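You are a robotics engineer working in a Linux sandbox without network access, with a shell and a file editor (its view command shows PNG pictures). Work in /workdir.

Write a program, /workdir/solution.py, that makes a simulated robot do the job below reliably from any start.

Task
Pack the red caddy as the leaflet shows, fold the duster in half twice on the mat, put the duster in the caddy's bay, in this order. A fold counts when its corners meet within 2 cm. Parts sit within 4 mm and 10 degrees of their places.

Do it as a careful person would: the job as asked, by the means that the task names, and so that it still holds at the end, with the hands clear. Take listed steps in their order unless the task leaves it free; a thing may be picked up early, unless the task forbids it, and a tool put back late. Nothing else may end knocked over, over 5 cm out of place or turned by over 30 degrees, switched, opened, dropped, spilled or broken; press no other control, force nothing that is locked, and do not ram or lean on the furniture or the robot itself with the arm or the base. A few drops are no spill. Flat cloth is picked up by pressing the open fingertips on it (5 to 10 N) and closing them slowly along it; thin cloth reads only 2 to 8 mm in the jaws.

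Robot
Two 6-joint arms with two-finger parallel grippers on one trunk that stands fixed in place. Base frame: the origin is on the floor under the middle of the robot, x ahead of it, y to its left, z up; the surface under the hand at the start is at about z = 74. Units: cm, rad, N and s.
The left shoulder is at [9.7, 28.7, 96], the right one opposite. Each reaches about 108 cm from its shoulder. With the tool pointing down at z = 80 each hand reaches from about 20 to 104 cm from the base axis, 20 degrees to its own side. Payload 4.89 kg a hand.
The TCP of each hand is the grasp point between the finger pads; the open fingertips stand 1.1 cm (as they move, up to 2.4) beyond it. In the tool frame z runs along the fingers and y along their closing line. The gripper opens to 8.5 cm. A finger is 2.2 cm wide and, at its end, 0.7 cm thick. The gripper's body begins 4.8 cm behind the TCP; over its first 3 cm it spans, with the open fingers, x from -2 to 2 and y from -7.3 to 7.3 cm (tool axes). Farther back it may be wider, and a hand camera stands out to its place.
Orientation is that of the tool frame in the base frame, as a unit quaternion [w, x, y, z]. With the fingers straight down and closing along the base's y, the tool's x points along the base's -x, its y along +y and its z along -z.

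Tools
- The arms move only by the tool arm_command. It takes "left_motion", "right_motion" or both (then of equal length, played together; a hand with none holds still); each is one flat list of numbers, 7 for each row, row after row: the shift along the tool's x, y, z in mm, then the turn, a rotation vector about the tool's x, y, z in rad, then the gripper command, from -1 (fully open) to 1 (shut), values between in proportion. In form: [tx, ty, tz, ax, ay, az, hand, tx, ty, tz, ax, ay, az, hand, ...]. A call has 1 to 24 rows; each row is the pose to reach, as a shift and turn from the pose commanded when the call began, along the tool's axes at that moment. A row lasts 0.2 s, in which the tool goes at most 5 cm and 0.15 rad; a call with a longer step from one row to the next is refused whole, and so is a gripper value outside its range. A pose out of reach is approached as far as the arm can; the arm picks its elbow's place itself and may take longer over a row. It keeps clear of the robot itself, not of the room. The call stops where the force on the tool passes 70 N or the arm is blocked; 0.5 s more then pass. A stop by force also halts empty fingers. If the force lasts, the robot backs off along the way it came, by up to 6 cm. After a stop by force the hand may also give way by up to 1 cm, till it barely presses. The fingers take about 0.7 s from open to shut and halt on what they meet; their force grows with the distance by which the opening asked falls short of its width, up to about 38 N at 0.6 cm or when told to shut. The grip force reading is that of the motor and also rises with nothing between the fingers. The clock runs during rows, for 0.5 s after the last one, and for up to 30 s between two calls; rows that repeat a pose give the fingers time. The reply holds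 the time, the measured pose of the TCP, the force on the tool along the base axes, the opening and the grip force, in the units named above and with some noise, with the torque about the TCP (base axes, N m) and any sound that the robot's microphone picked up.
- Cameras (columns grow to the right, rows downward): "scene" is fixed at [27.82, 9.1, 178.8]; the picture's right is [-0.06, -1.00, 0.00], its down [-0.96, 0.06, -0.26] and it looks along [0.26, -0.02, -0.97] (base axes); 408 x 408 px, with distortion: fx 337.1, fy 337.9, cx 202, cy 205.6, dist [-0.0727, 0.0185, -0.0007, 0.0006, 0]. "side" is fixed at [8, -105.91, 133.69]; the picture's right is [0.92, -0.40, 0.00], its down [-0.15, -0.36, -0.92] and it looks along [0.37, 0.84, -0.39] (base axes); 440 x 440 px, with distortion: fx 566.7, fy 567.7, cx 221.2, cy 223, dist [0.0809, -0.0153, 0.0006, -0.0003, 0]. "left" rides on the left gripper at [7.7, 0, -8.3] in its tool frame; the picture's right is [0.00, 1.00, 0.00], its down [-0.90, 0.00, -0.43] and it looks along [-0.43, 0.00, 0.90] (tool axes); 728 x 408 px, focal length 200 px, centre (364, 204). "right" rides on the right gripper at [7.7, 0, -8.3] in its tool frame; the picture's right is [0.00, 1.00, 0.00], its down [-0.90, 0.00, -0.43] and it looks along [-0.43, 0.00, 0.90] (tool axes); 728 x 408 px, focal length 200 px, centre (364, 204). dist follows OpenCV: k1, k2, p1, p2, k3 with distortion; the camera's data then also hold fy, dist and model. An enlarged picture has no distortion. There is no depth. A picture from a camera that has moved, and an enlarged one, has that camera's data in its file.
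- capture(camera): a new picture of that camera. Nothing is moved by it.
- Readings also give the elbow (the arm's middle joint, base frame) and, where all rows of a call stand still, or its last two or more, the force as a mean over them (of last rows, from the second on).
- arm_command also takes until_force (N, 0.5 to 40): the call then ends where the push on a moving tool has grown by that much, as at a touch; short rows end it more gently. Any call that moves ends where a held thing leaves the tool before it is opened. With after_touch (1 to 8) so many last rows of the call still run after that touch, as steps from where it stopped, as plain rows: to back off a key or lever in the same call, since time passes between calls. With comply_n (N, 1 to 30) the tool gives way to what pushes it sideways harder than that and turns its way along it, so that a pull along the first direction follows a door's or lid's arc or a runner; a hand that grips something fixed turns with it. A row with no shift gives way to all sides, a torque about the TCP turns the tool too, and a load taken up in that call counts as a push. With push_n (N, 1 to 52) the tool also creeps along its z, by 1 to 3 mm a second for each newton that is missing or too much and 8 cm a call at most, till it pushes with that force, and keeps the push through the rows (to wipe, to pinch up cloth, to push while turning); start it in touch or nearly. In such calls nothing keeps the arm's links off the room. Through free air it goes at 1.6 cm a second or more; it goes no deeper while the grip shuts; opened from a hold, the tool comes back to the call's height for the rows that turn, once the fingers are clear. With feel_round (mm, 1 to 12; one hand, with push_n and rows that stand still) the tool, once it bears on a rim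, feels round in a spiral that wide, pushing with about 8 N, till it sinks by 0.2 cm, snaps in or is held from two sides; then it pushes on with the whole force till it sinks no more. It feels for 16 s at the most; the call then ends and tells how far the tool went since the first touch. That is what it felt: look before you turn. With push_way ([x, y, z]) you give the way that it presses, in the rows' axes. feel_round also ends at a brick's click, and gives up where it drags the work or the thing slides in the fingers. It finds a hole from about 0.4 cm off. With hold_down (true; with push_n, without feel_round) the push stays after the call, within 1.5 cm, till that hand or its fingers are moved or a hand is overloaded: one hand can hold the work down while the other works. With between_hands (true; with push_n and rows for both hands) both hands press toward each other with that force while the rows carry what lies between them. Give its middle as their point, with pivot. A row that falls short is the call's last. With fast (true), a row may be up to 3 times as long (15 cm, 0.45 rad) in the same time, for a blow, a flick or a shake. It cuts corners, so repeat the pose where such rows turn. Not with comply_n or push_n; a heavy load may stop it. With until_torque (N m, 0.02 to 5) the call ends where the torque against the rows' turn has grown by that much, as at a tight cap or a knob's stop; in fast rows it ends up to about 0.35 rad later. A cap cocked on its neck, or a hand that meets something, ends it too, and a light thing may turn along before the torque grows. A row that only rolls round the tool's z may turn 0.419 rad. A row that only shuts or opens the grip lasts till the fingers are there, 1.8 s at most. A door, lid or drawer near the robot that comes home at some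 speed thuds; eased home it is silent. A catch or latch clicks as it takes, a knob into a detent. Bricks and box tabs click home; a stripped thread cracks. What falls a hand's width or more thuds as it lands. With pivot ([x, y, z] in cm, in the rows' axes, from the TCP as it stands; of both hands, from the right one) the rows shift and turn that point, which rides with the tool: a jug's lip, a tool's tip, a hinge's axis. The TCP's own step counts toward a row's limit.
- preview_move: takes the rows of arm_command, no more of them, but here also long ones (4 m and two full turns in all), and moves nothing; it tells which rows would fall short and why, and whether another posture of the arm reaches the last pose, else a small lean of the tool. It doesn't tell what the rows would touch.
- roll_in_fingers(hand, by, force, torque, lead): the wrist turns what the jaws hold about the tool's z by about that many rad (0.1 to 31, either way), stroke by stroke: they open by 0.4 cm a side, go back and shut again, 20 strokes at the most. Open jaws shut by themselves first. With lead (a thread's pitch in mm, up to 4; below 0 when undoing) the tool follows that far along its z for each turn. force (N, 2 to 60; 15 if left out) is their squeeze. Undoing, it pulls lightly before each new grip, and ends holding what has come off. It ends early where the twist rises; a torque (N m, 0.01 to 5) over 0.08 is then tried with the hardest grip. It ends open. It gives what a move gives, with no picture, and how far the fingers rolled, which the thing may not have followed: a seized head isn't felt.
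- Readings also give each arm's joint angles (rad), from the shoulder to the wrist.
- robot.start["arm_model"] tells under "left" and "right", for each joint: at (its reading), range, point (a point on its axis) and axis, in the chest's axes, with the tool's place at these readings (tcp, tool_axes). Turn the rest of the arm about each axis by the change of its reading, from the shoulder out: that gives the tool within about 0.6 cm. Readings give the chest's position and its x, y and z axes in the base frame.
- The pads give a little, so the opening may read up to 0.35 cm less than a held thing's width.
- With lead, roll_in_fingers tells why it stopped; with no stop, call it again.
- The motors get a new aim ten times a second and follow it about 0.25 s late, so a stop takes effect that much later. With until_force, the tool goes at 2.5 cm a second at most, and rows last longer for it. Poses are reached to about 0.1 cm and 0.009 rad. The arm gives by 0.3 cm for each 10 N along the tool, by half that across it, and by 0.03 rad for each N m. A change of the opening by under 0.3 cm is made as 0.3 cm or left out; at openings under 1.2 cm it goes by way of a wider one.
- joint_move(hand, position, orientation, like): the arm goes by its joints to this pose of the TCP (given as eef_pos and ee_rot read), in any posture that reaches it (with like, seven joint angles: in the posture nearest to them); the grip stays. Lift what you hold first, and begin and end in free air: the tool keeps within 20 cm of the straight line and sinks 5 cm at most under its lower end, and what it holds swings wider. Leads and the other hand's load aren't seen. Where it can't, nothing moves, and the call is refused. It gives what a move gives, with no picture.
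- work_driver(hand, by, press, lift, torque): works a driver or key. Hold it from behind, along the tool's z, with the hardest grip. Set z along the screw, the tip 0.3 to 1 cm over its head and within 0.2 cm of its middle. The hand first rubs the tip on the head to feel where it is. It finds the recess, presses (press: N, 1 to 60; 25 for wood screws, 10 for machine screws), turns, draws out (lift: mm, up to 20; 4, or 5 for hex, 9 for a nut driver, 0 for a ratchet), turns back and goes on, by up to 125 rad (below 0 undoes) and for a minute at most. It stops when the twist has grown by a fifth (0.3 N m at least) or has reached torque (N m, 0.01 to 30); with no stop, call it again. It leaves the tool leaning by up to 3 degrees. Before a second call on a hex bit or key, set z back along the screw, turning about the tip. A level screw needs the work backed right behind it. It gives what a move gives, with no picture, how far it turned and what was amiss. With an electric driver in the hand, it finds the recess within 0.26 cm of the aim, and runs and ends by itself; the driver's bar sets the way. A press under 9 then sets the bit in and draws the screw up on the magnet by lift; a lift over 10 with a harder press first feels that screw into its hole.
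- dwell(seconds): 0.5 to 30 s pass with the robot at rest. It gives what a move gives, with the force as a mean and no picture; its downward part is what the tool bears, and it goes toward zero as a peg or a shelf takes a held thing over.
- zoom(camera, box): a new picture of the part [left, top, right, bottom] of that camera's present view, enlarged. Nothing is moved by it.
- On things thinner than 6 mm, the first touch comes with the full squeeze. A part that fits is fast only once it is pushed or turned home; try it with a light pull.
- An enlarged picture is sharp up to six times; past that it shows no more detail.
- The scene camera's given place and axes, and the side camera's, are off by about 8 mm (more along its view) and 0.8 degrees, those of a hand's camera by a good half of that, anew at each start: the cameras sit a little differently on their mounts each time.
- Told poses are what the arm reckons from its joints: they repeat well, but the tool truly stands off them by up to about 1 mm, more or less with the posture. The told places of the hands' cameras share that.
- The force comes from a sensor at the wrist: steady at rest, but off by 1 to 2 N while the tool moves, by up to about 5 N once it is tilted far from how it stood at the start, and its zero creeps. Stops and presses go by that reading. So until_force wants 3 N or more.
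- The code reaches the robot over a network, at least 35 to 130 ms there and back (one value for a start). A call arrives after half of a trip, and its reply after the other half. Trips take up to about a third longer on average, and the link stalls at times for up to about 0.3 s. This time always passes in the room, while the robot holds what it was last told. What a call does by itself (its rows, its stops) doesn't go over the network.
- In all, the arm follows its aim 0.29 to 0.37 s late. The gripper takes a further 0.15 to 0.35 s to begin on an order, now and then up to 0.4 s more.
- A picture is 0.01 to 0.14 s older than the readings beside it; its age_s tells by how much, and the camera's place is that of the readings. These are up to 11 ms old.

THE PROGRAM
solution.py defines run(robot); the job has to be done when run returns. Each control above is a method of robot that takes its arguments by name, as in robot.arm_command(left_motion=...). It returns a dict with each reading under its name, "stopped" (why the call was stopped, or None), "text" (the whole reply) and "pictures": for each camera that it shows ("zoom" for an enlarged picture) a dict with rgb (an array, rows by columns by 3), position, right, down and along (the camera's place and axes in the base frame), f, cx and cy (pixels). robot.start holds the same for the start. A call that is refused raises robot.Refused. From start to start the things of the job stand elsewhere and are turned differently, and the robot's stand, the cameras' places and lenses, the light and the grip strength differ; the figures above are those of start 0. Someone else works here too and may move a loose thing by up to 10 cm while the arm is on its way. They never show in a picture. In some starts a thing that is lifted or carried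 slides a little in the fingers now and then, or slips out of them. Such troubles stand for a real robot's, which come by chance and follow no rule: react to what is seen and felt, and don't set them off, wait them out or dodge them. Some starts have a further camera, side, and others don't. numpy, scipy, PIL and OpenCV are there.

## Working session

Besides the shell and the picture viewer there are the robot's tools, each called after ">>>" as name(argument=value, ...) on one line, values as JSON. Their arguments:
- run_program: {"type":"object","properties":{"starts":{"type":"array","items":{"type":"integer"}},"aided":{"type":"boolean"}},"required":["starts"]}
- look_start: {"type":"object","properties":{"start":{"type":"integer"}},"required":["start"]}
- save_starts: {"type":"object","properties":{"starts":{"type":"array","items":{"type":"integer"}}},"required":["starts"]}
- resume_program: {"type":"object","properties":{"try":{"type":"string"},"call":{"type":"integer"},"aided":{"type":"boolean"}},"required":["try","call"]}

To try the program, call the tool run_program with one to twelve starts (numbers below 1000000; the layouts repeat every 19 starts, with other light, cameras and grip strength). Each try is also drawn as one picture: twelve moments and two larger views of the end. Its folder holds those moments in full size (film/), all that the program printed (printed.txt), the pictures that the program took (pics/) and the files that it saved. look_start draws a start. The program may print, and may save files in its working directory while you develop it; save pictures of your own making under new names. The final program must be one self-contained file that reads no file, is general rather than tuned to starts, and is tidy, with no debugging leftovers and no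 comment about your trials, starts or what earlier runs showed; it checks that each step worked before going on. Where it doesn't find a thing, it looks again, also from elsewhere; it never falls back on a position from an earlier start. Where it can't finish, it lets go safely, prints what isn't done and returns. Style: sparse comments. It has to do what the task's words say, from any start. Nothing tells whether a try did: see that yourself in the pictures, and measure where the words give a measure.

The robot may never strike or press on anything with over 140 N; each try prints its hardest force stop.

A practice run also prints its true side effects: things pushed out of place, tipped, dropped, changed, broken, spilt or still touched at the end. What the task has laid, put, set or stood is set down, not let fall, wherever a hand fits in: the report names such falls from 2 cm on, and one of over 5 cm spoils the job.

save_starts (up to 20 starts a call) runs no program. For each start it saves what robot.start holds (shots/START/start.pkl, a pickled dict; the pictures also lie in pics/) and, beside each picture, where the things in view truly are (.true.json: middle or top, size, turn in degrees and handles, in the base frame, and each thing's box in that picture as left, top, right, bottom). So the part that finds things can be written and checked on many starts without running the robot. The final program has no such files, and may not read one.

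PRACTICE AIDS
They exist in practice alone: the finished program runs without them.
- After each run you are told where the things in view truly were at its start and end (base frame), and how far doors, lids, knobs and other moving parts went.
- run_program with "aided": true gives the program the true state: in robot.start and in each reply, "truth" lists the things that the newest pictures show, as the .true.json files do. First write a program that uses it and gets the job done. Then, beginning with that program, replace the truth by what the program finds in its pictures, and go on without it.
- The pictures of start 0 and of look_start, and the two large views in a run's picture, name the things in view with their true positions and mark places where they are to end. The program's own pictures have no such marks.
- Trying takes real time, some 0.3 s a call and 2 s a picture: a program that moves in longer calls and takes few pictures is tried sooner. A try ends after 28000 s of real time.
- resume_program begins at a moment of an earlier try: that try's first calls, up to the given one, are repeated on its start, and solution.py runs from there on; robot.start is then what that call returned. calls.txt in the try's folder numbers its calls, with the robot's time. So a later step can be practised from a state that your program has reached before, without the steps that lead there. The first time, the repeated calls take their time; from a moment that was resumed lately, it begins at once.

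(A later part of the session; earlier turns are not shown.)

>>> run_program(starts=[133,134,136,137,138,139,140,142,145,146,147,151], aided=true)

```text
start 133: the program ran to its end; ended at 1187 s after 549 calls; force stops 0; side effects: none; picture: runs/129_start133/film.png
truly, at the start (base frame, cm): breakdown caddy middle [56.3, -24.0, 75.3], turned -90.0 degrees; chain lube can middle [66.0, -3.5, 79.4], turned -90.0 degrees; brake fluid bottle middle [66.0, 18.5, 78.4], turned -90.0 degrees; bulb carton middle [66.0, 7.5, 77.3], turned -90.0 degrees; patch tin middle [55.5, 7.5, 75.7], turned -90.0 degrees; fuse carton middle [45.5, -3.5, 75.6], turned -90.0 degrees; tape roll middle [55.5, 18.5, 75.4], turned -90.0 degrees; spark plug carton middle [55.5, -3.5, 75.6], turned -90.0 degrees; box spanner middle [45.5, 12.5, 75.5], turned -90.0 degrees; duster middle [71.2, 39.6, 75.9], its own corners [[62.3, 42.9, 74.5], [66.5, 39.5, 74.1], [67.9, 34.3, 75.4], [75.4, 49.8, 74.1]], 27% lying open; mat top [55.5, 7.5, 74.5], turned -90.0 degrees; caddy's bay top [47.7, -23.9, 74.3], turned -90.0 degrees; leaflet middle [85.9, 1.3, 87.3], turned -90.0 degrees; rubber mat middle [55.5, 7.5, 74.2], turned -90.0 degrees
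truly, at the end (base frame, cm): breakdown caddy middle [56.3, -24.0, 75.3], turned -90.0 degrees; chain lube can middle [71.0, -18.0, 80.3], turned -90.0 degrees; brake fluid bottle middle [71.0, -24.1, 79.3], turned -91.0 degrees; bulb carton middle [70.9, -30.2, 78.2], turned -90.0 degrees; patch tin middle [65.0, -18.1, 76.6], turned -90.0 degrees; fuse carton middle [65.0, -24.2, 76.5], turned -90.0 degrees; tape roll middle [64.9, -30.3, 76.3], turned -90.0 degrees; spark plug carton middle [59.4, -19.3, 76.5], turned -91.0 degrees; box spanner middle [59.3, -28.8, 76.4], turned -91.0 degrees; duster middle [46.7, -20.8, 75.8], its own corners [[51.7, -11.3, 76.2], [56.3, -22.2, 74.8], [55.5, -21.2, 74.5], [41.4, -9.8, 75.4]], 34% lying open; mat top [55.5, 7.5, 74.5], turned -90.0 degrees; caddy's bay top [47.7, -23.9, 74.3], turned -90.0 degrees

start 134: the program ran to its end; ended at 1149 s after 537 calls; force stops 1, the hardest at 70 N; side effects: none; picture: runs/129_start134/film.png
truly, at the start (base frame, cm): breakdown caddy middle [55.0, -39.9, 75.3], turned -90.0 degrees; chain lube can middle [64.7, -18.7, 79.4], turned -90.0 degrees; brake fluid bottle middle [64.5, 3.3, 78.4], turned -90.0 degrees; bulb carton middle [64.6, -7.7, 77.3], turned -90.0 degrees; patch tin middle [54.1, -7.8, 75.7], turned -90.0 degrees; fuse carton middle [44.2, -18.9, 75.6], turned -90.0 degrees; tape roll middle [54.0, 3.2, 75.4], turned -90.0 degrees; spark plug carton middle [54.2, -18.8, 75.6], turned -90.0 degrees; box spanner middle [44.0, -2.9, 75.5], turned -90.0 degrees; duster middle [71.8, 25.6, 75.9], its own corners [[65.6, 32.8, 75.6], [69.7, 25.7, 74.1], [67.7, 20.9, 74.8], [77.0, 33.2, 74.1]], 25% lying open; mat top [54.1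, -7.8, 74.5], turned -90.0 degrees; caddy's bay top [46.4, -39.9, 74.3], turned -90.0 degrees; rubber mat middle [54.1, -7.8, 74.2], turned -90.0 degrees; leaflet middle [85.7, -12.3, 87.3], turned -91.0 degrees
truly, at the end (base frame, cm): breakdown caddy middle [55.0, -39.9, 75.3], turned -90.0 degrees; chain lube can middle [69.5, -33.7, 80.3], turned -89.0 degrees; brake fluid bottle middle [69.6, -39.8, 79.3], turned -90.0 degrees; bulb carton middle [69.6, -46.0, 78.2], turned -90.0 degrees; patch tin middle [63.5, -33.7, 76.6], turned -83.0 degrees; fuse carton middle [63.6, -40.0, 76.5], turned -90.0 degrees; tape roll middle [63.7, -46.1, 76.3], turned -89.0 degrees; spark plug carton middle [57.9, -35.1, 76.5], turned -90.0 degrees; box spanner middle [58.0, -44.7, 76.4], turned -90.0 degrees; duster middle [44.8, -7.7, 75.4], its own corners [[38.7, 7.7, 74.6], [48.4, -15.2, 74.6], [41.5, -7.1, 74.8], [57.4, -2.3, 75.3]], 45% lying open; mat top [54.1, -7.8, 74.5], turned -90.0 degrees; caddy's bay top [46.4, -39.9, 74.3], turned -90.0 degrees
Trying again: a move was stopped (stopped in row 9 (right hand): the held thing left the tool; the commanded pose is now the measured one).
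Trying again: no way to take the box spanner.
Not done: folding the duster and putting it in the bay (the duster could not be spread out).

start 136: the program ran to its end; ended at 1119 s after 556 calls; force stops 0; side effects: none; picture: runs/129_start136/film.png
truly, at the start (base frame, cm): breakdown caddy middle [70.0, -34.3, 75.3], turned -86.0 degrees; chain lube can middle [81.0, -13.5, 79.4], turned -90.0 degrees; brake fluid bottle middle [81.0, 8.5, 78.4], turned -90.0 degrees; bulb carton middle [81.0, -2.5, 77.3], turned -90.0 degrees; patch tin middle [70.5, -2.5, 75.7], turned -90.0 degrees; fuse carton middle [60.5, -13.5, 75.6], turned -90.0 degrees; tape roll middle [70.5, 8.5, 75.4], turned -90.0 degrees; spark plug carton middle [70.5, -13.5, 75.6], turned -90.0 degrees; box spanner middle [60.5, 2.5, 75.5], turned -90.0 degrees; duster middle [78.6, 28.3, 75.8], its own corners [[70.7, 33.3, 76.7], [76.2, 28.5, 74.2], [73.7, 23.4, 74.6], [85.8, 36.0, 74.1]], 27% lying open; mat top [70.5, -2.5, 74.5], turned -90.0 degrees; caddy's bay top [61.4, -34.9, 74.3], turned -86.0 degrees; rubber mat middle [70.5, -2.5, 74.2], turned -90.0 degrees; leaflet middle [101.6, -10.4, 87.3], turned -95.0 degrees
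truly, at the end (base frame, cm): breakdown caddy middle [70.0, -34.3, 75.3], turned -86.0 degrees; chain lube can middle [84.2, -27.1, 80.3], turned -86.0 degrees; brake fluid bottle middle [84.5, -33.3, 79.3], turned -86.0 degrees; bulb carton middle [84.9, -39.6, 78.2], turned -86.0 degrees; patch tin middle [78.2, -27.6, 76.6], turned -91.0 degrees; fuse carton middle [78.6, -33.9, 76.5], turned -86.0 degrees; tape roll middle [79.0, -39.9, 76.3], turned -86.0 degrees; spark plug carton middle [72.6, -29.5, 76.5], turned -86.0 degrees; box spanner middle [73.4, -38.8, 76.4], turned -86.0 degrees; duster middle [58.9, -5.9, 75.4], its own corners [[73.8, 0.9, 75.7], [60.1, -19.2, 74.6], [50.9, -9.8, 74.7], [58.0, 10.4, 75.1]], 53% lying open; mat top [70.5, -2.5, 74.5], turned -90.0 degrees; caddy's bay top [61.4, -34.9, 74.3], turned -86.0 degrees
Trying again: a move was stopped (stopped in row 3 (right hand): the held thing left the tool; the commanded pose is now the measured one).
Not done: folding the duster and putting it in the bay (the duster could not be spread out).

start 137: the program ran to its end; ended at 1151 s after 506 calls; force stops 0; side effects: none; picture: runs/129_start137/film.png
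truly, at the start (base frame, cm): breakdown caddy middle [94.8, -37.3, 75.3], turned -41.0 degrees; chain lube can middle [88.0, -15.9, 79.4], turned -45.0 degrees; brake fluid bottle middle [72.5, -0.4, 78.4], turned -45.0 degrees; bulb carton middle [80.3, -8.1, 77.3], turned -45.0 degrees; patch tin middle [72.8, -15.6, 75.7], turned -45.0 degrees; fuse carton middle [73.5, -30.4, 75.6], turned -45.0 degrees; tape roll middle [65.1, -7.8, 75.4], turned -45.0 degrees; spark plug carton middle [80.6, -23.3, 75.6], turned -45.0 degrees; box spanner middle [62.2, -19.1, 75.5], turned -45.0 degrees; duster middle [57.4, 15.4, 75.8], its own corners [[49.0, 14.5, 76.1], [55.9, 13.0, 74.1], [56.9, 7.4, 74.1], [58.7, 25.1, 74.1]], 25% lying open; mat top [72.8, -15.6, 74.5], turned -45.0 degrees; caddy's bay top [89.1, -43.8, 74.3], turned -41.0 degrees; rubber mat middle [72.8, -15.6, 74.2], turned -45.0 degrees
truly, at the end (base frame, cm): breakdown caddy middle [94.8, -37.2, 75.3], turned -41.0 degrees; chain lube can middle [99.7, -22.0, 80.3], turned -41.0 degrees; brake fluid bottle middle [104.3, -26.1, 79.3], turned -41.0 degrees; bulb carton middle [109.1, -30.1, 78.2], turned -41.0 degrees; patch tin middle [95.7, -26.7, 76.6], turned -41.0 degrees; fuse carton middle [100.5, -30.7, 76.5], turned -40.0 degrees; tape roll middle [105.1, -34.7, 76.3], turned -41.0 degrees; spark plug carton middle [93.1, -31.8, 76.5], turned -41.0 degrees; box spanner middle [100.4, -38.0, 76.4], turned -41.0 degrees; duster middle [67.2, -17.8, 75.2], its own corners [[52.8, -9.8, 76.8], [74.5, -3.4, 76.3], [65.2, -19.3, 74.7], [65.4, -24.3, 75.8]], 55% lying open; mat top [72.8, -15.6, 74.5], turned -45.0 degrees; caddy's bay top [89.2, -43.7, 74.3], turned -41.0 degrees
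Not done: folding the duster and putting it in the bay (the duster could not be spread out).

start 138: the program ran to its end; ended at 1181 s after 533 calls; force stops 0; side effects: none; picture: runs/129_start138/film.png
truly, at the start (base frame, cm): breakdown caddy middle [60.2, -28.6, 75.3], turned -90.0 degrees; chain lube can middle [71.0, -8.5, 79.4], turned -90.0 degrees; brake fluid bottle middle [71.0, 13.5, 78.4], turned -90.0 degrees; bulb carton middle [71.0, 2.5, 77.3], turned -90.0 degrees; patch tin middle [60.5, 2.5, 75.7], turned -90.0 degrees; fuse carton middle [50.5, -8.5, 75.6], turned -90.0 degrees; tape roll middle [60.5, 13.5, 75.4], turned -90.0 degrees; spark plug carton middle [60.5, -8.5, 75.6], turned -90.0 degrees; box spanner middle [50.5, 7.5, 75.5], turned -90.0 degrees; duster middle [76.6, 35.6, 75.8], its own corners [[68.4, 39.9, 76.0], [74.2, 35.1, 74.1], [72.6, 29.3, 75.3], [81.1, 46.1, 74.0]], 29% lying open; mat top [60.5, 2.5, 74.5], turned -90.0 degrees; caddy's bay top [51.6, -28.7, 74.3], turned -90.0 degrees; rubber mat middle [60.5, 2.5, 74.2], turned -90.0 degrees
truly, at the end (base frame, cm): breakdown caddy middle [60.2, -28.6, 75.3], turned -90.0 degrees; chain lube can middle [74.7, -22.5, 80.3], turned -90.0 degrees; brake fluid bottle middle [74.7, -28.6, 79.3], turned -90.0 degrees; bulb carton middle [74.7, -34.8, 78.2], turned -90.0 degrees; patch tin middle [68.8, -22.5, 76.6], turned -90.0 degrees; fuse carton middle [68.8, -28.8, 76.5], turned -90.0 degrees; tape roll middle [68.9, -34.8, 76.3], turned -90.0 degrees; spark plug carton middle [63.2, -23.9, 76.5], turned -90.0 degrees; box spanner middle [63.1, -33.4, 76.4], turned -90.0 degrees; duster middle [62.2, 3.4, 75.1], its own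 corners [[74.1, -11.8, 75.8], [47.6, -6.4, 74.6], [52.1, 16.8, 74.6], [74.5, 15.0, 75.4]], 82% lying open; mat top [60.5, 2.5, 74.5], turned -90.0 degrees; caddy's bay top [51.6, -28.7, 74.3], turned -90.0 degrees
Trying again: a move was stopped (stopped in row 16 (right hand): the held thing left the tool; the commanded pose is now the measured one).
Trying again: no way to take the box spanner.
Not done: folding the duster and putting it in the bay (the duster could not be spread out).

start 139: the program ran to its end; ended at 1112 s after 523 calls; force stops 0; side effects: none; picture: runs/129_start139/film.png
truly, at the start (base frame, cm): breakdown caddy middle [70.2, -39.2, 75.3], turned -92.0 degrees; chain lube can middle [81.0, -18.5, 79.4], turned -90.0 degrees; brake fluid bottle middle [81.0, 3.5, 78.4], turned -90.0 degrees; bulb carton middle [81.0, -7.5, 77.3], turned -90.0 degrees; patch tin middle [70.5, -7.5, 75.7], turned -90.0 degrees; fuse carton middle [60.5, -18.5, 75.6], turned -90.0 degrees; tape roll middle [70.5, 3.5, 75.4], turned -90.0 degrees; spark plug carton middle [70.5, -18.5, 75.6], turned -90.0 degrees; box spanner middle [60.5, -2.5, 75.5], turned -90.0 degrees; duster middle [86.0, 26.5, 75.9], its own corners [[78.4, 31.8, 75.6], [84.0, 25.6, 74.1], [84.3, 19.1, 78.2], [90.0, 36.2, 73.9]], 26% lying open; mat top [70.5, -7.5, 74.5], turned -90.0 degrees; caddy's bay top [61.7, -38.9, 74.3], turned -92.0 degrees; rubber mat middle [70.5, -7.5, 74.2], turned -90.0 degrees; leaflet middle [101.4, -14.6, 87.3], turned -92.0 degrees
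truly, at the end (base frame, cm): breakdown caddy middle [70.2, -39.2, 75.3], turned -92.0 degrees; chain lube can middle [85.0, -33.6, 80.3], turned -92.0 degrees; brake fluid bottle middle [84.9, -39.7, 79.3], turned -92.0 degrees; bulb carton middle [84.6, -46.0, 78.2], turned -92.0 degrees; patch tin middle [79.1, -33.4, 76.6], turned -92.0 degrees; fuse carton middle [78.8, -39.7, 76.5], turned -92.0 degrees; tape roll middle [78.6, -45.7, 76.3], turned -92.0 degrees; spark plug carton middle [73.4, -34.6, 76.5], turned -92.0 degrees; box spanner middle [73.1, -44.2, 76.4], turned -92.0 degrees; duster middle [65.0, -11.6, 75.4], its own corners [[60.4, -19.5, 76.6], [72.7, -8.3, 74.9], [70.9, 3.2, 74.6], [59.4, -4.6, 75.6]], 43% lying open; mat top [70.5, -7.5, 74.5], turned -90.0 degrees; caddy's bay top [61.7, -38.9, 74.3], turned -92.0 degrees
Not done: folding the duster and putting it in the bay (the duster could not be spread out).

start 140: the program ran to its end; ended at 1210 s after 585 calls; force stops 0; side effects: none; picture: runs/129_start140/film.png
truly, at the start (base frame, cm): breakdown caddy middle [61.5, -28.5, 75.3], turned -90.0 degrees; chain lube can middle [71.0, -8.5, 79.4], turned -90.0 degrees; brake fluid bottle middle [71.0, 13.5, 78.4], turned -90.0 degrees; bulb carton middle [71.0, 2.5, 77.3], turned -90.0 degrees; patch tin middle [60.5, 2.5, 75.7], turned -90.0 degrees; fuse carton middle [50.5, -8.5, 75.6], turned -90.0 degrees; tape roll middle [60.5, 13.5, 75.4], turned -90.0 degrees; spark plug carton middle [60.5, -8.5, 75.6], turned -90.0 degrees; box spanner middle [50.5, 7.5, 75.5], turned -90.0 degrees; duster middle [77.4, 34.6, 76.0], its own corners [[70.3, 40.4, 75.8], [75.2, 34.4, 74.3], [72.9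, 29.0, 74.1], [83.1, 41.6, 74.1]], 24% lying open; mat top [60.5, 2.5, 74.5], turned -90.0 degrees; caddy's bay top [52.9, -28.5, 74.3], turned -90.0 degrees; leaflet middle [91.4, -4.9, 87.3], turned -89.0 degrees; rubber mat middle [60.5, 2.5, 74.2], turned -90.0 degrees
truly, at the end (base frame, cm): breakdown caddy middle [61.5, -28.5, 75.3], turned -90.0 degrees; chain lube can middle [76.1, -22.2, 80.3], turned -90.0 degrees; brake fluid bottle middle [76.1, -28.4, 79.3], turned -90.0 degrees; bulb carton middle [76.1, -34.8, 78.2], turned -90.0 degrees; patch tin middle [70.1, -22.4, 76.6], turned -90.0 degrees; fuse carton middle [70.2, -28.7, 76.5], turned -90.0 degrees; tape roll middle [70.1, -34.6, 76.3], turned -90.0 degrees; spark plug carton middle [64.5, -23.8, 76.5], turned -90.0 degrees; box spanner middle [64.4, -33.3, 76.4], turned -90.0 degrees; duster middle [52.6, -29.8, 75.1], its own corners [[58.4, -22.5, 75.3], [58.2, -23.2, 74.5], [58.5, -23.7, 76.1], [58.1, -22.5, 76.0]], 24% lying open; mat top [60.5, 2.5, 74.5], turned -90.0 degrees; caddy's bay top [52.9, -28.5, 74.3], turned -90.0 degrees

start 142: the program ran to its end; ended at 1189 s after 550 calls; force stops 0; side effects: none; picture: runs/129_start142/film.png
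truly, at the start (base frame, cm): breakdown caddy middle [101.9, -31.6, 75.3], turned -43.0 degrees; chain lube can middle [95.1, -8.8, 79.4], turned -45.0 degrees; brake fluid bottle middle [79.5, 6.7, 78.4], turned -45.0 degrees; bulb carton middle [87.3, -1.1, 77.3], turned -45.0 degrees; patch tin middle [79.9, -8.5, 75.7], turned -45.0 degrees; fuse carton middle [80.6, -23.3, 75.6], turned -45.0 degrees; tape roll middle [72.1, -0.7, 75.4], turned -45.0 degrees; spark plug carton middle [87.7, -16.3, 75.6], turned -45.0 degrees; box spanner middle [69.3, -12.0, 75.5], turned -45.0 degrees; duster middle [65.4, 25.5, 75.8], its own corners [[56.1, 24.4, 76.3], [64.1, 23.5, 74.1], [67.5, 18.3, 74.7], [62.7, 35.4, 74.0]], 28% lying open; mat top [79.9, -8.5, 74.5], turned -45.0 degrees; caddy's bay top [96.0, -37.9, 74.3], turned -43.0 degrees; rubber mat middle [79.9, -8.5, 74.2], turned -45.0 degrees
truly, at the end (base frame, cm): breakdown caddy middle [102.0, -31.9, 75.3], turned -43.0 degrees; chain lube can middle [107.4, -17.1, 80.3], turned -43.0 degrees; brake fluid bottle middle [111.9, -21.4, 79.3], turned -43.0 degrees; bulb carton middle [116.4, -25.5, 78.2], turned -43.0 degrees; patch tin middle [103.4, -21.5, 76.6], turned -43.0 degrees; fuse carton middle [108.0, -25.8, 76.5], turned -43.0 degrees; tape roll middle [112.4, -29.9, 76.3], turned -42.0 degrees; spark plug carton middle [100.6, -26.5, 76.5], turned -43.0 degrees; box spanner middle [107.6, -33.0, 76.4], turned -43.0 degrees; duster middle [97.4, -39.4, 75.0], its own corners [[98.1, -30.7, 76.0], [97.9, -31.9, 75.2], [98.6, -30.5, 76.1], [95.5, -32.9, 76.2]], 26% lying open; mat top [79.9, -8.5, 74.5], turned -45.0 degrees; caddy's bay top [96.2, -38.2, 74.3], turned -43.0 degrees

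start 145: the program ran to its end; ended at 1203 s after 563 calls; force stops 0; side effects: none; picture: runs/129_start145/film.png
truly, at the start (base frame, cm): breakdown caddy middle [61.5, -28.5, 75.3], turned -90.0 degrees; chain lube can middle [71.0, -8.5, 79.4], turned -90.0 degrees; brake fluid bottle middle [71.0, 13.5, 78.4], turned -90.0 degrees; bulb carton middle [71.0, 2.5, 77.3], turned -90.0 degrees; patch tin middle [60.5, 2.5, 75.7], turned -90.0 degrees; fuse carton middle [50.5, -8.5, 75.6], turned -90.0 degrees; tape roll middle [60.5, 13.5, 75.4], turned -90.0 degrees; spark plug carton middle [60.5, -8.5, 75.6], turned -90.0 degrees; box spanner middle [50.5, 7.5, 75.5], turned -90.0 degrees; duster middle [68.4, 32.7, 76.0], its own corners [[61.1, 38.5, 76.4], [66.5, 33.4, 74.1], [64.0, 27.6, 74.1], [74.8, 40.3, 74.1]], 25% lying open; mat top [60.5, 2.5, 74.5], turned -90.0 degrees; caddy's bay top [52.9, -28.5, 74.3], turned -90.0 degrees; rubber mat middle [60.5, 2.5, 74.2], turned -90.0 degrees; leaflet middle [91.5, -4.5, 87.3], turned -88.0 degrees
truly, at the end (base frame, cm): breakdown caddy middle [61.5, -28.5, 75.3], turned -90.0 degrees; chain lube can middle [76.0, -22.2, 80.3], turned -90.0 degrees; brake fluid bottle middle [76.1, -28.5, 79.3], turned -90.0 degrees; bulb carton middle [76.0, -34.8, 78.2], turned -90.0 degrees; patch tin middle [70.2, -22.4, 76.6], turned -90.0 degrees; fuse carton middle [70.0, -28.6, 76.5], turned -90.0 degrees; tape roll middle [70.2, -34.7, 76.3], turned -90.0 degrees; spark plug carton middle [64.5, -23.7, 76.5], turned -90.0 degrees; box spanner middle [64.5, -33.3, 76.4], turned -90.0 degrees; duster middle [52.3, -29.5, 75.1], its own corners [[56.4, -22.4, 75.8], [55.2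, -24.2, 75.9], [58.9, -22.1, 74.5], [58.3, -22.8, 75.5]], 25% lying open; mat top [60.5, 2.5, 74.5], turned -90.0 degrees; caddy's bay top [52.9, -28.5, 74.3], turned -90.0 degrees

start 146: the program ran to its end; ended at 1269 s after 602 calls; force stops 0; side effects: none; picture: runs/129_start146/film.png
truly, at the start (base frame, cm): breakdown caddy middle [76.5, -38.5, 75.3], turned -90.0 degrees; chain lube can middle [86.0, -18.5, 79.4], turned -90.0 degrees; brake fluid bottle middle [86.0, 3.5, 78.4], turned -90.0 degrees; bulb carton middle [86.0, -7.5, 77.3], turned -90.0 degrees; patch tin middle [75.5, -7.5, 75.7], turned -90.0 degrees; fuse carton middle [65.5, -18.5, 75.6], turned -90.0 degrees; tape roll middle [75.5, 3.5, 75.4], turned -90.0 degrees; spark plug carton middle [75.5, -18.5, 75.6], turned -90.0 degrees; box spanner middle [65.5, -2.5, 75.5], turned -90.0 degrees; duster middle [92.3, 24.4, 76.0], its own corners [[85.7, 31.3, 75.3], [90.9, 24.9, 74.2], [88.4, 19.4, 77.6], [97.4, 33.9, 74.1]], 29% lying open; mat top [75.5, -7.5, 74.5], turned -90.0 degrees; caddy's bay top [67.9, -38.5, 74.3], turned -90.0 degrees; rubber mat middle [75.5, -7.5, 74.2], turned -90.0 degrees
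truly, at the end (base frame, cm): breakdown caddy middle [76.5, -38.5, 75.3], turned -90.0 degrees; chain lube can middle [91.0, -32.3, 80.3], turned -90.0 degrees; brake fluid bottle middle [91.1, -38.4, 79.3], turned -89.0 degrees; bulb carton middle [91.1, -44.6, 78.2], turned -90.0 degrees; patch tin middle [85.2, -32.4, 76.6], turned -90.0 degrees; fuse carton middle [85.1, -38.7, 76.5], turned -90.0 degrees; tape roll middle [85.2, -44.7, 76.3], turned -90.0 degrees; spark plug carton middle [79.4, -33.8, 76.5], turned -90.0 degrees; box spanner middle [79.5, -43.2, 76.4], turned -90.0 degrees; duster middle [68.1, -39.4, 75.4], its own corners [[74.6, -34.6, 74.5], [74.1, -34.2, 76.7], [75.2, -32.6, 75.6], [74.1, -33.0, 74.5]], 24% lying open; mat top [75.5, -7.5, 74.5], turned -90.0 degrees; caddy's bay top [67.9, -38.5, 74.3], turned -90.0 degrees
Trying again: the brake fluid bottle was not gripped squarely.

start 147: the program ran to its end; ended at 1152 s after 586 calls; force stops 0; side effects: none; picture: runs/129_start147/film.png
truly, at the start (base frame, cm): breakdown caddy middle [66.5, -23.5, 75.3], turned -90.0 degrees; chain lube can middle [74.3, -4.5, 79.4], turned -92.0 degrees; brake fluid bottle middle [75.2, 17.5, 78.4], turned -92.0 degrees; bulb carton middle [74.8, 6.5, 77.3], turned -92.0 degrees; patch tin middle [64.3, 6.9, 75.7], turned -92.0 degrees; fuse carton middle [53.8, -3.6, 75.6], turned -92.0 degrees; tape roll middle [64.8, 17.9, 75.4], turned -92.0 degrees; spark plug carton middle [63.8, -4.1, 75.6], turned -92.0 degrees; box spanner middle [54.5, 12.3, 75.5], turned -92.0 degrees; duster middle [82.8, 41.7, 75.8], its own corners [[74.4, 44.3, 74.8], [80.2, 41.4, 74.1], [80.6, 36.0, 75.6], [85.3, 52.6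, 72.8]], 28% lying open; mat top [64.3, 6.9, 74.5], turned -92.0 degrees; caddy's bay top [57.9, -23.5, 74.3], turned -90.0 degrees; rubber mat middle [64.3, 6.9, 74.2], turned -92.0 degrees; leaflet middle [95.6, 2.2, 87.3], turned -90.0 degrees
truly, at the end (base frame, cm): breakdown caddy middle [66.5, -23.5, 75.3], turned -90.0 degrees; chain lube can middle [81.1, -17.4, 80.3], turned -90.0 degrees; brake fluid bottle middle [81.1, -23.5, 79.3], turned -91.0 degrees; bulb carton middle [81.1, -29.7, 78.2], turned -89.0 degrees; patch tin middle [75.0, -17.4, 76.6], turned -90.0 degrees; fuse carton middle [75.1, -23.7, 76.5], turned -90.0 degrees; tape roll middle [75.2, -29.7, 76.3], turned -90.0 degrees; spark plug carton middle [69.5, -18.7, 76.5], turned -90.0 degrees; box spanner middle [69.6, -28.4, 76.4], turned -90.0 degrees; duster middle [57.9, -23.9, 75.0], its own corners [[64.8, -18.1, 74.8], [62.4, -15.8, 74.5], [63.0, -15.6, 74.6], [63.9, -18.8, 76.1]], 27% lying open; mat top [64.3, 6.9, 74.5], turned -92.0 degrees; caddy's bay top [57.9, -23.5, 74.3], turned -90.0 degrees
Trying again: no way to take the bulb carton.
Trying again: no way to take the bulb carton.
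Trying again: no way to take the bulb carton.

start 151: the program ran to its end; ended at 1110 s after 524 calls; force stops 0; side effects: none; picture: runs/129_start151/film.png
truly, at the start (base frame, cm): breakdown caddy middle [70.8, -29.0, 75.3], turned -93.0 degrees; chain lube can middle [81.0, -8.5, 79.4], turned -90.0 degrees; brake fluid bottle middle [81.0, 13.5, 78.4], turned -90.0 degrees; bulb carton middle [81.0, 2.5, 77.3], turned -90.0 degrees; patch tin middle [70.5, 2.5, 75.7], turned -90.0 degrees; fuse carton middle [60.5, -8.5, 75.6], turned -90.0 degrees; tape roll middle [70.5, 13.5, 75.4], turned -90.0 degrees; spark plug carton middle [70.5, -8.5, 75.6], turned -90.0 degrees; box spanner middle [60.5, 7.5, 75.5], turned -90.0 degrees; duster middle [84.7, 35.7, 76.0], its own corners [[74.9, 38.7, 74.8], [82.6, 35.5, 74.1], [81.9, 29.7, 74.1], [90.3, 44.6, 74.1]], 26% lying open; mat top [70.5, 2.5, 74.5], turned -90.0 degrees; caddy's bay top [62.3, -28.6, 74.3], turned -93.0 degrees; rubber mat middle [70.5, 2.5, 74.2], turned -90.0 degrees
truly, at the end (base frame, cm): breakdown caddy middle [70.8, -29.0, 75.3], turned -93.0 degrees; chain lube can middle [85.8, -23.6, 80.3], turned -93.0 degrees; brake fluid bottle middle [85.5, -29.9, 79.3], turned -93.0 degrees; bulb carton middle [85.0, -36.1, 78.2], turned -93.0 degrees; patch tin middle [79.8, -23.4, 76.6], turned -93.0 degrees; fuse carton middle [79.4, -29.7, 76.5], turned -93.0 degrees; tape roll middle [79.1, -35.8, 76.3], turned -93.0 degrees; spark plug carton middle [74.2, -24.5, 76.5], turned -93.0 degrees; box spanner middle [73.6, -34.0, 76.4], turned -93.0 degrees; duster middle [62.7, -2.1, 75.6], its own corners [[54.7, -17.7, 75.6], [67.8, -1.8, 75.7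], [63.2, 9.1, 78.6], [69.2, -1.3, 74.8]], 36% lying open; mat top [70.5, 2.5, 74.5], turned -90.0 degrees; caddy's bay top [62.3, -28.6, 74.3], turned -93.0 degrees
Not done: folding the duster and putting it in the bay (the duster could not be spread out).
```

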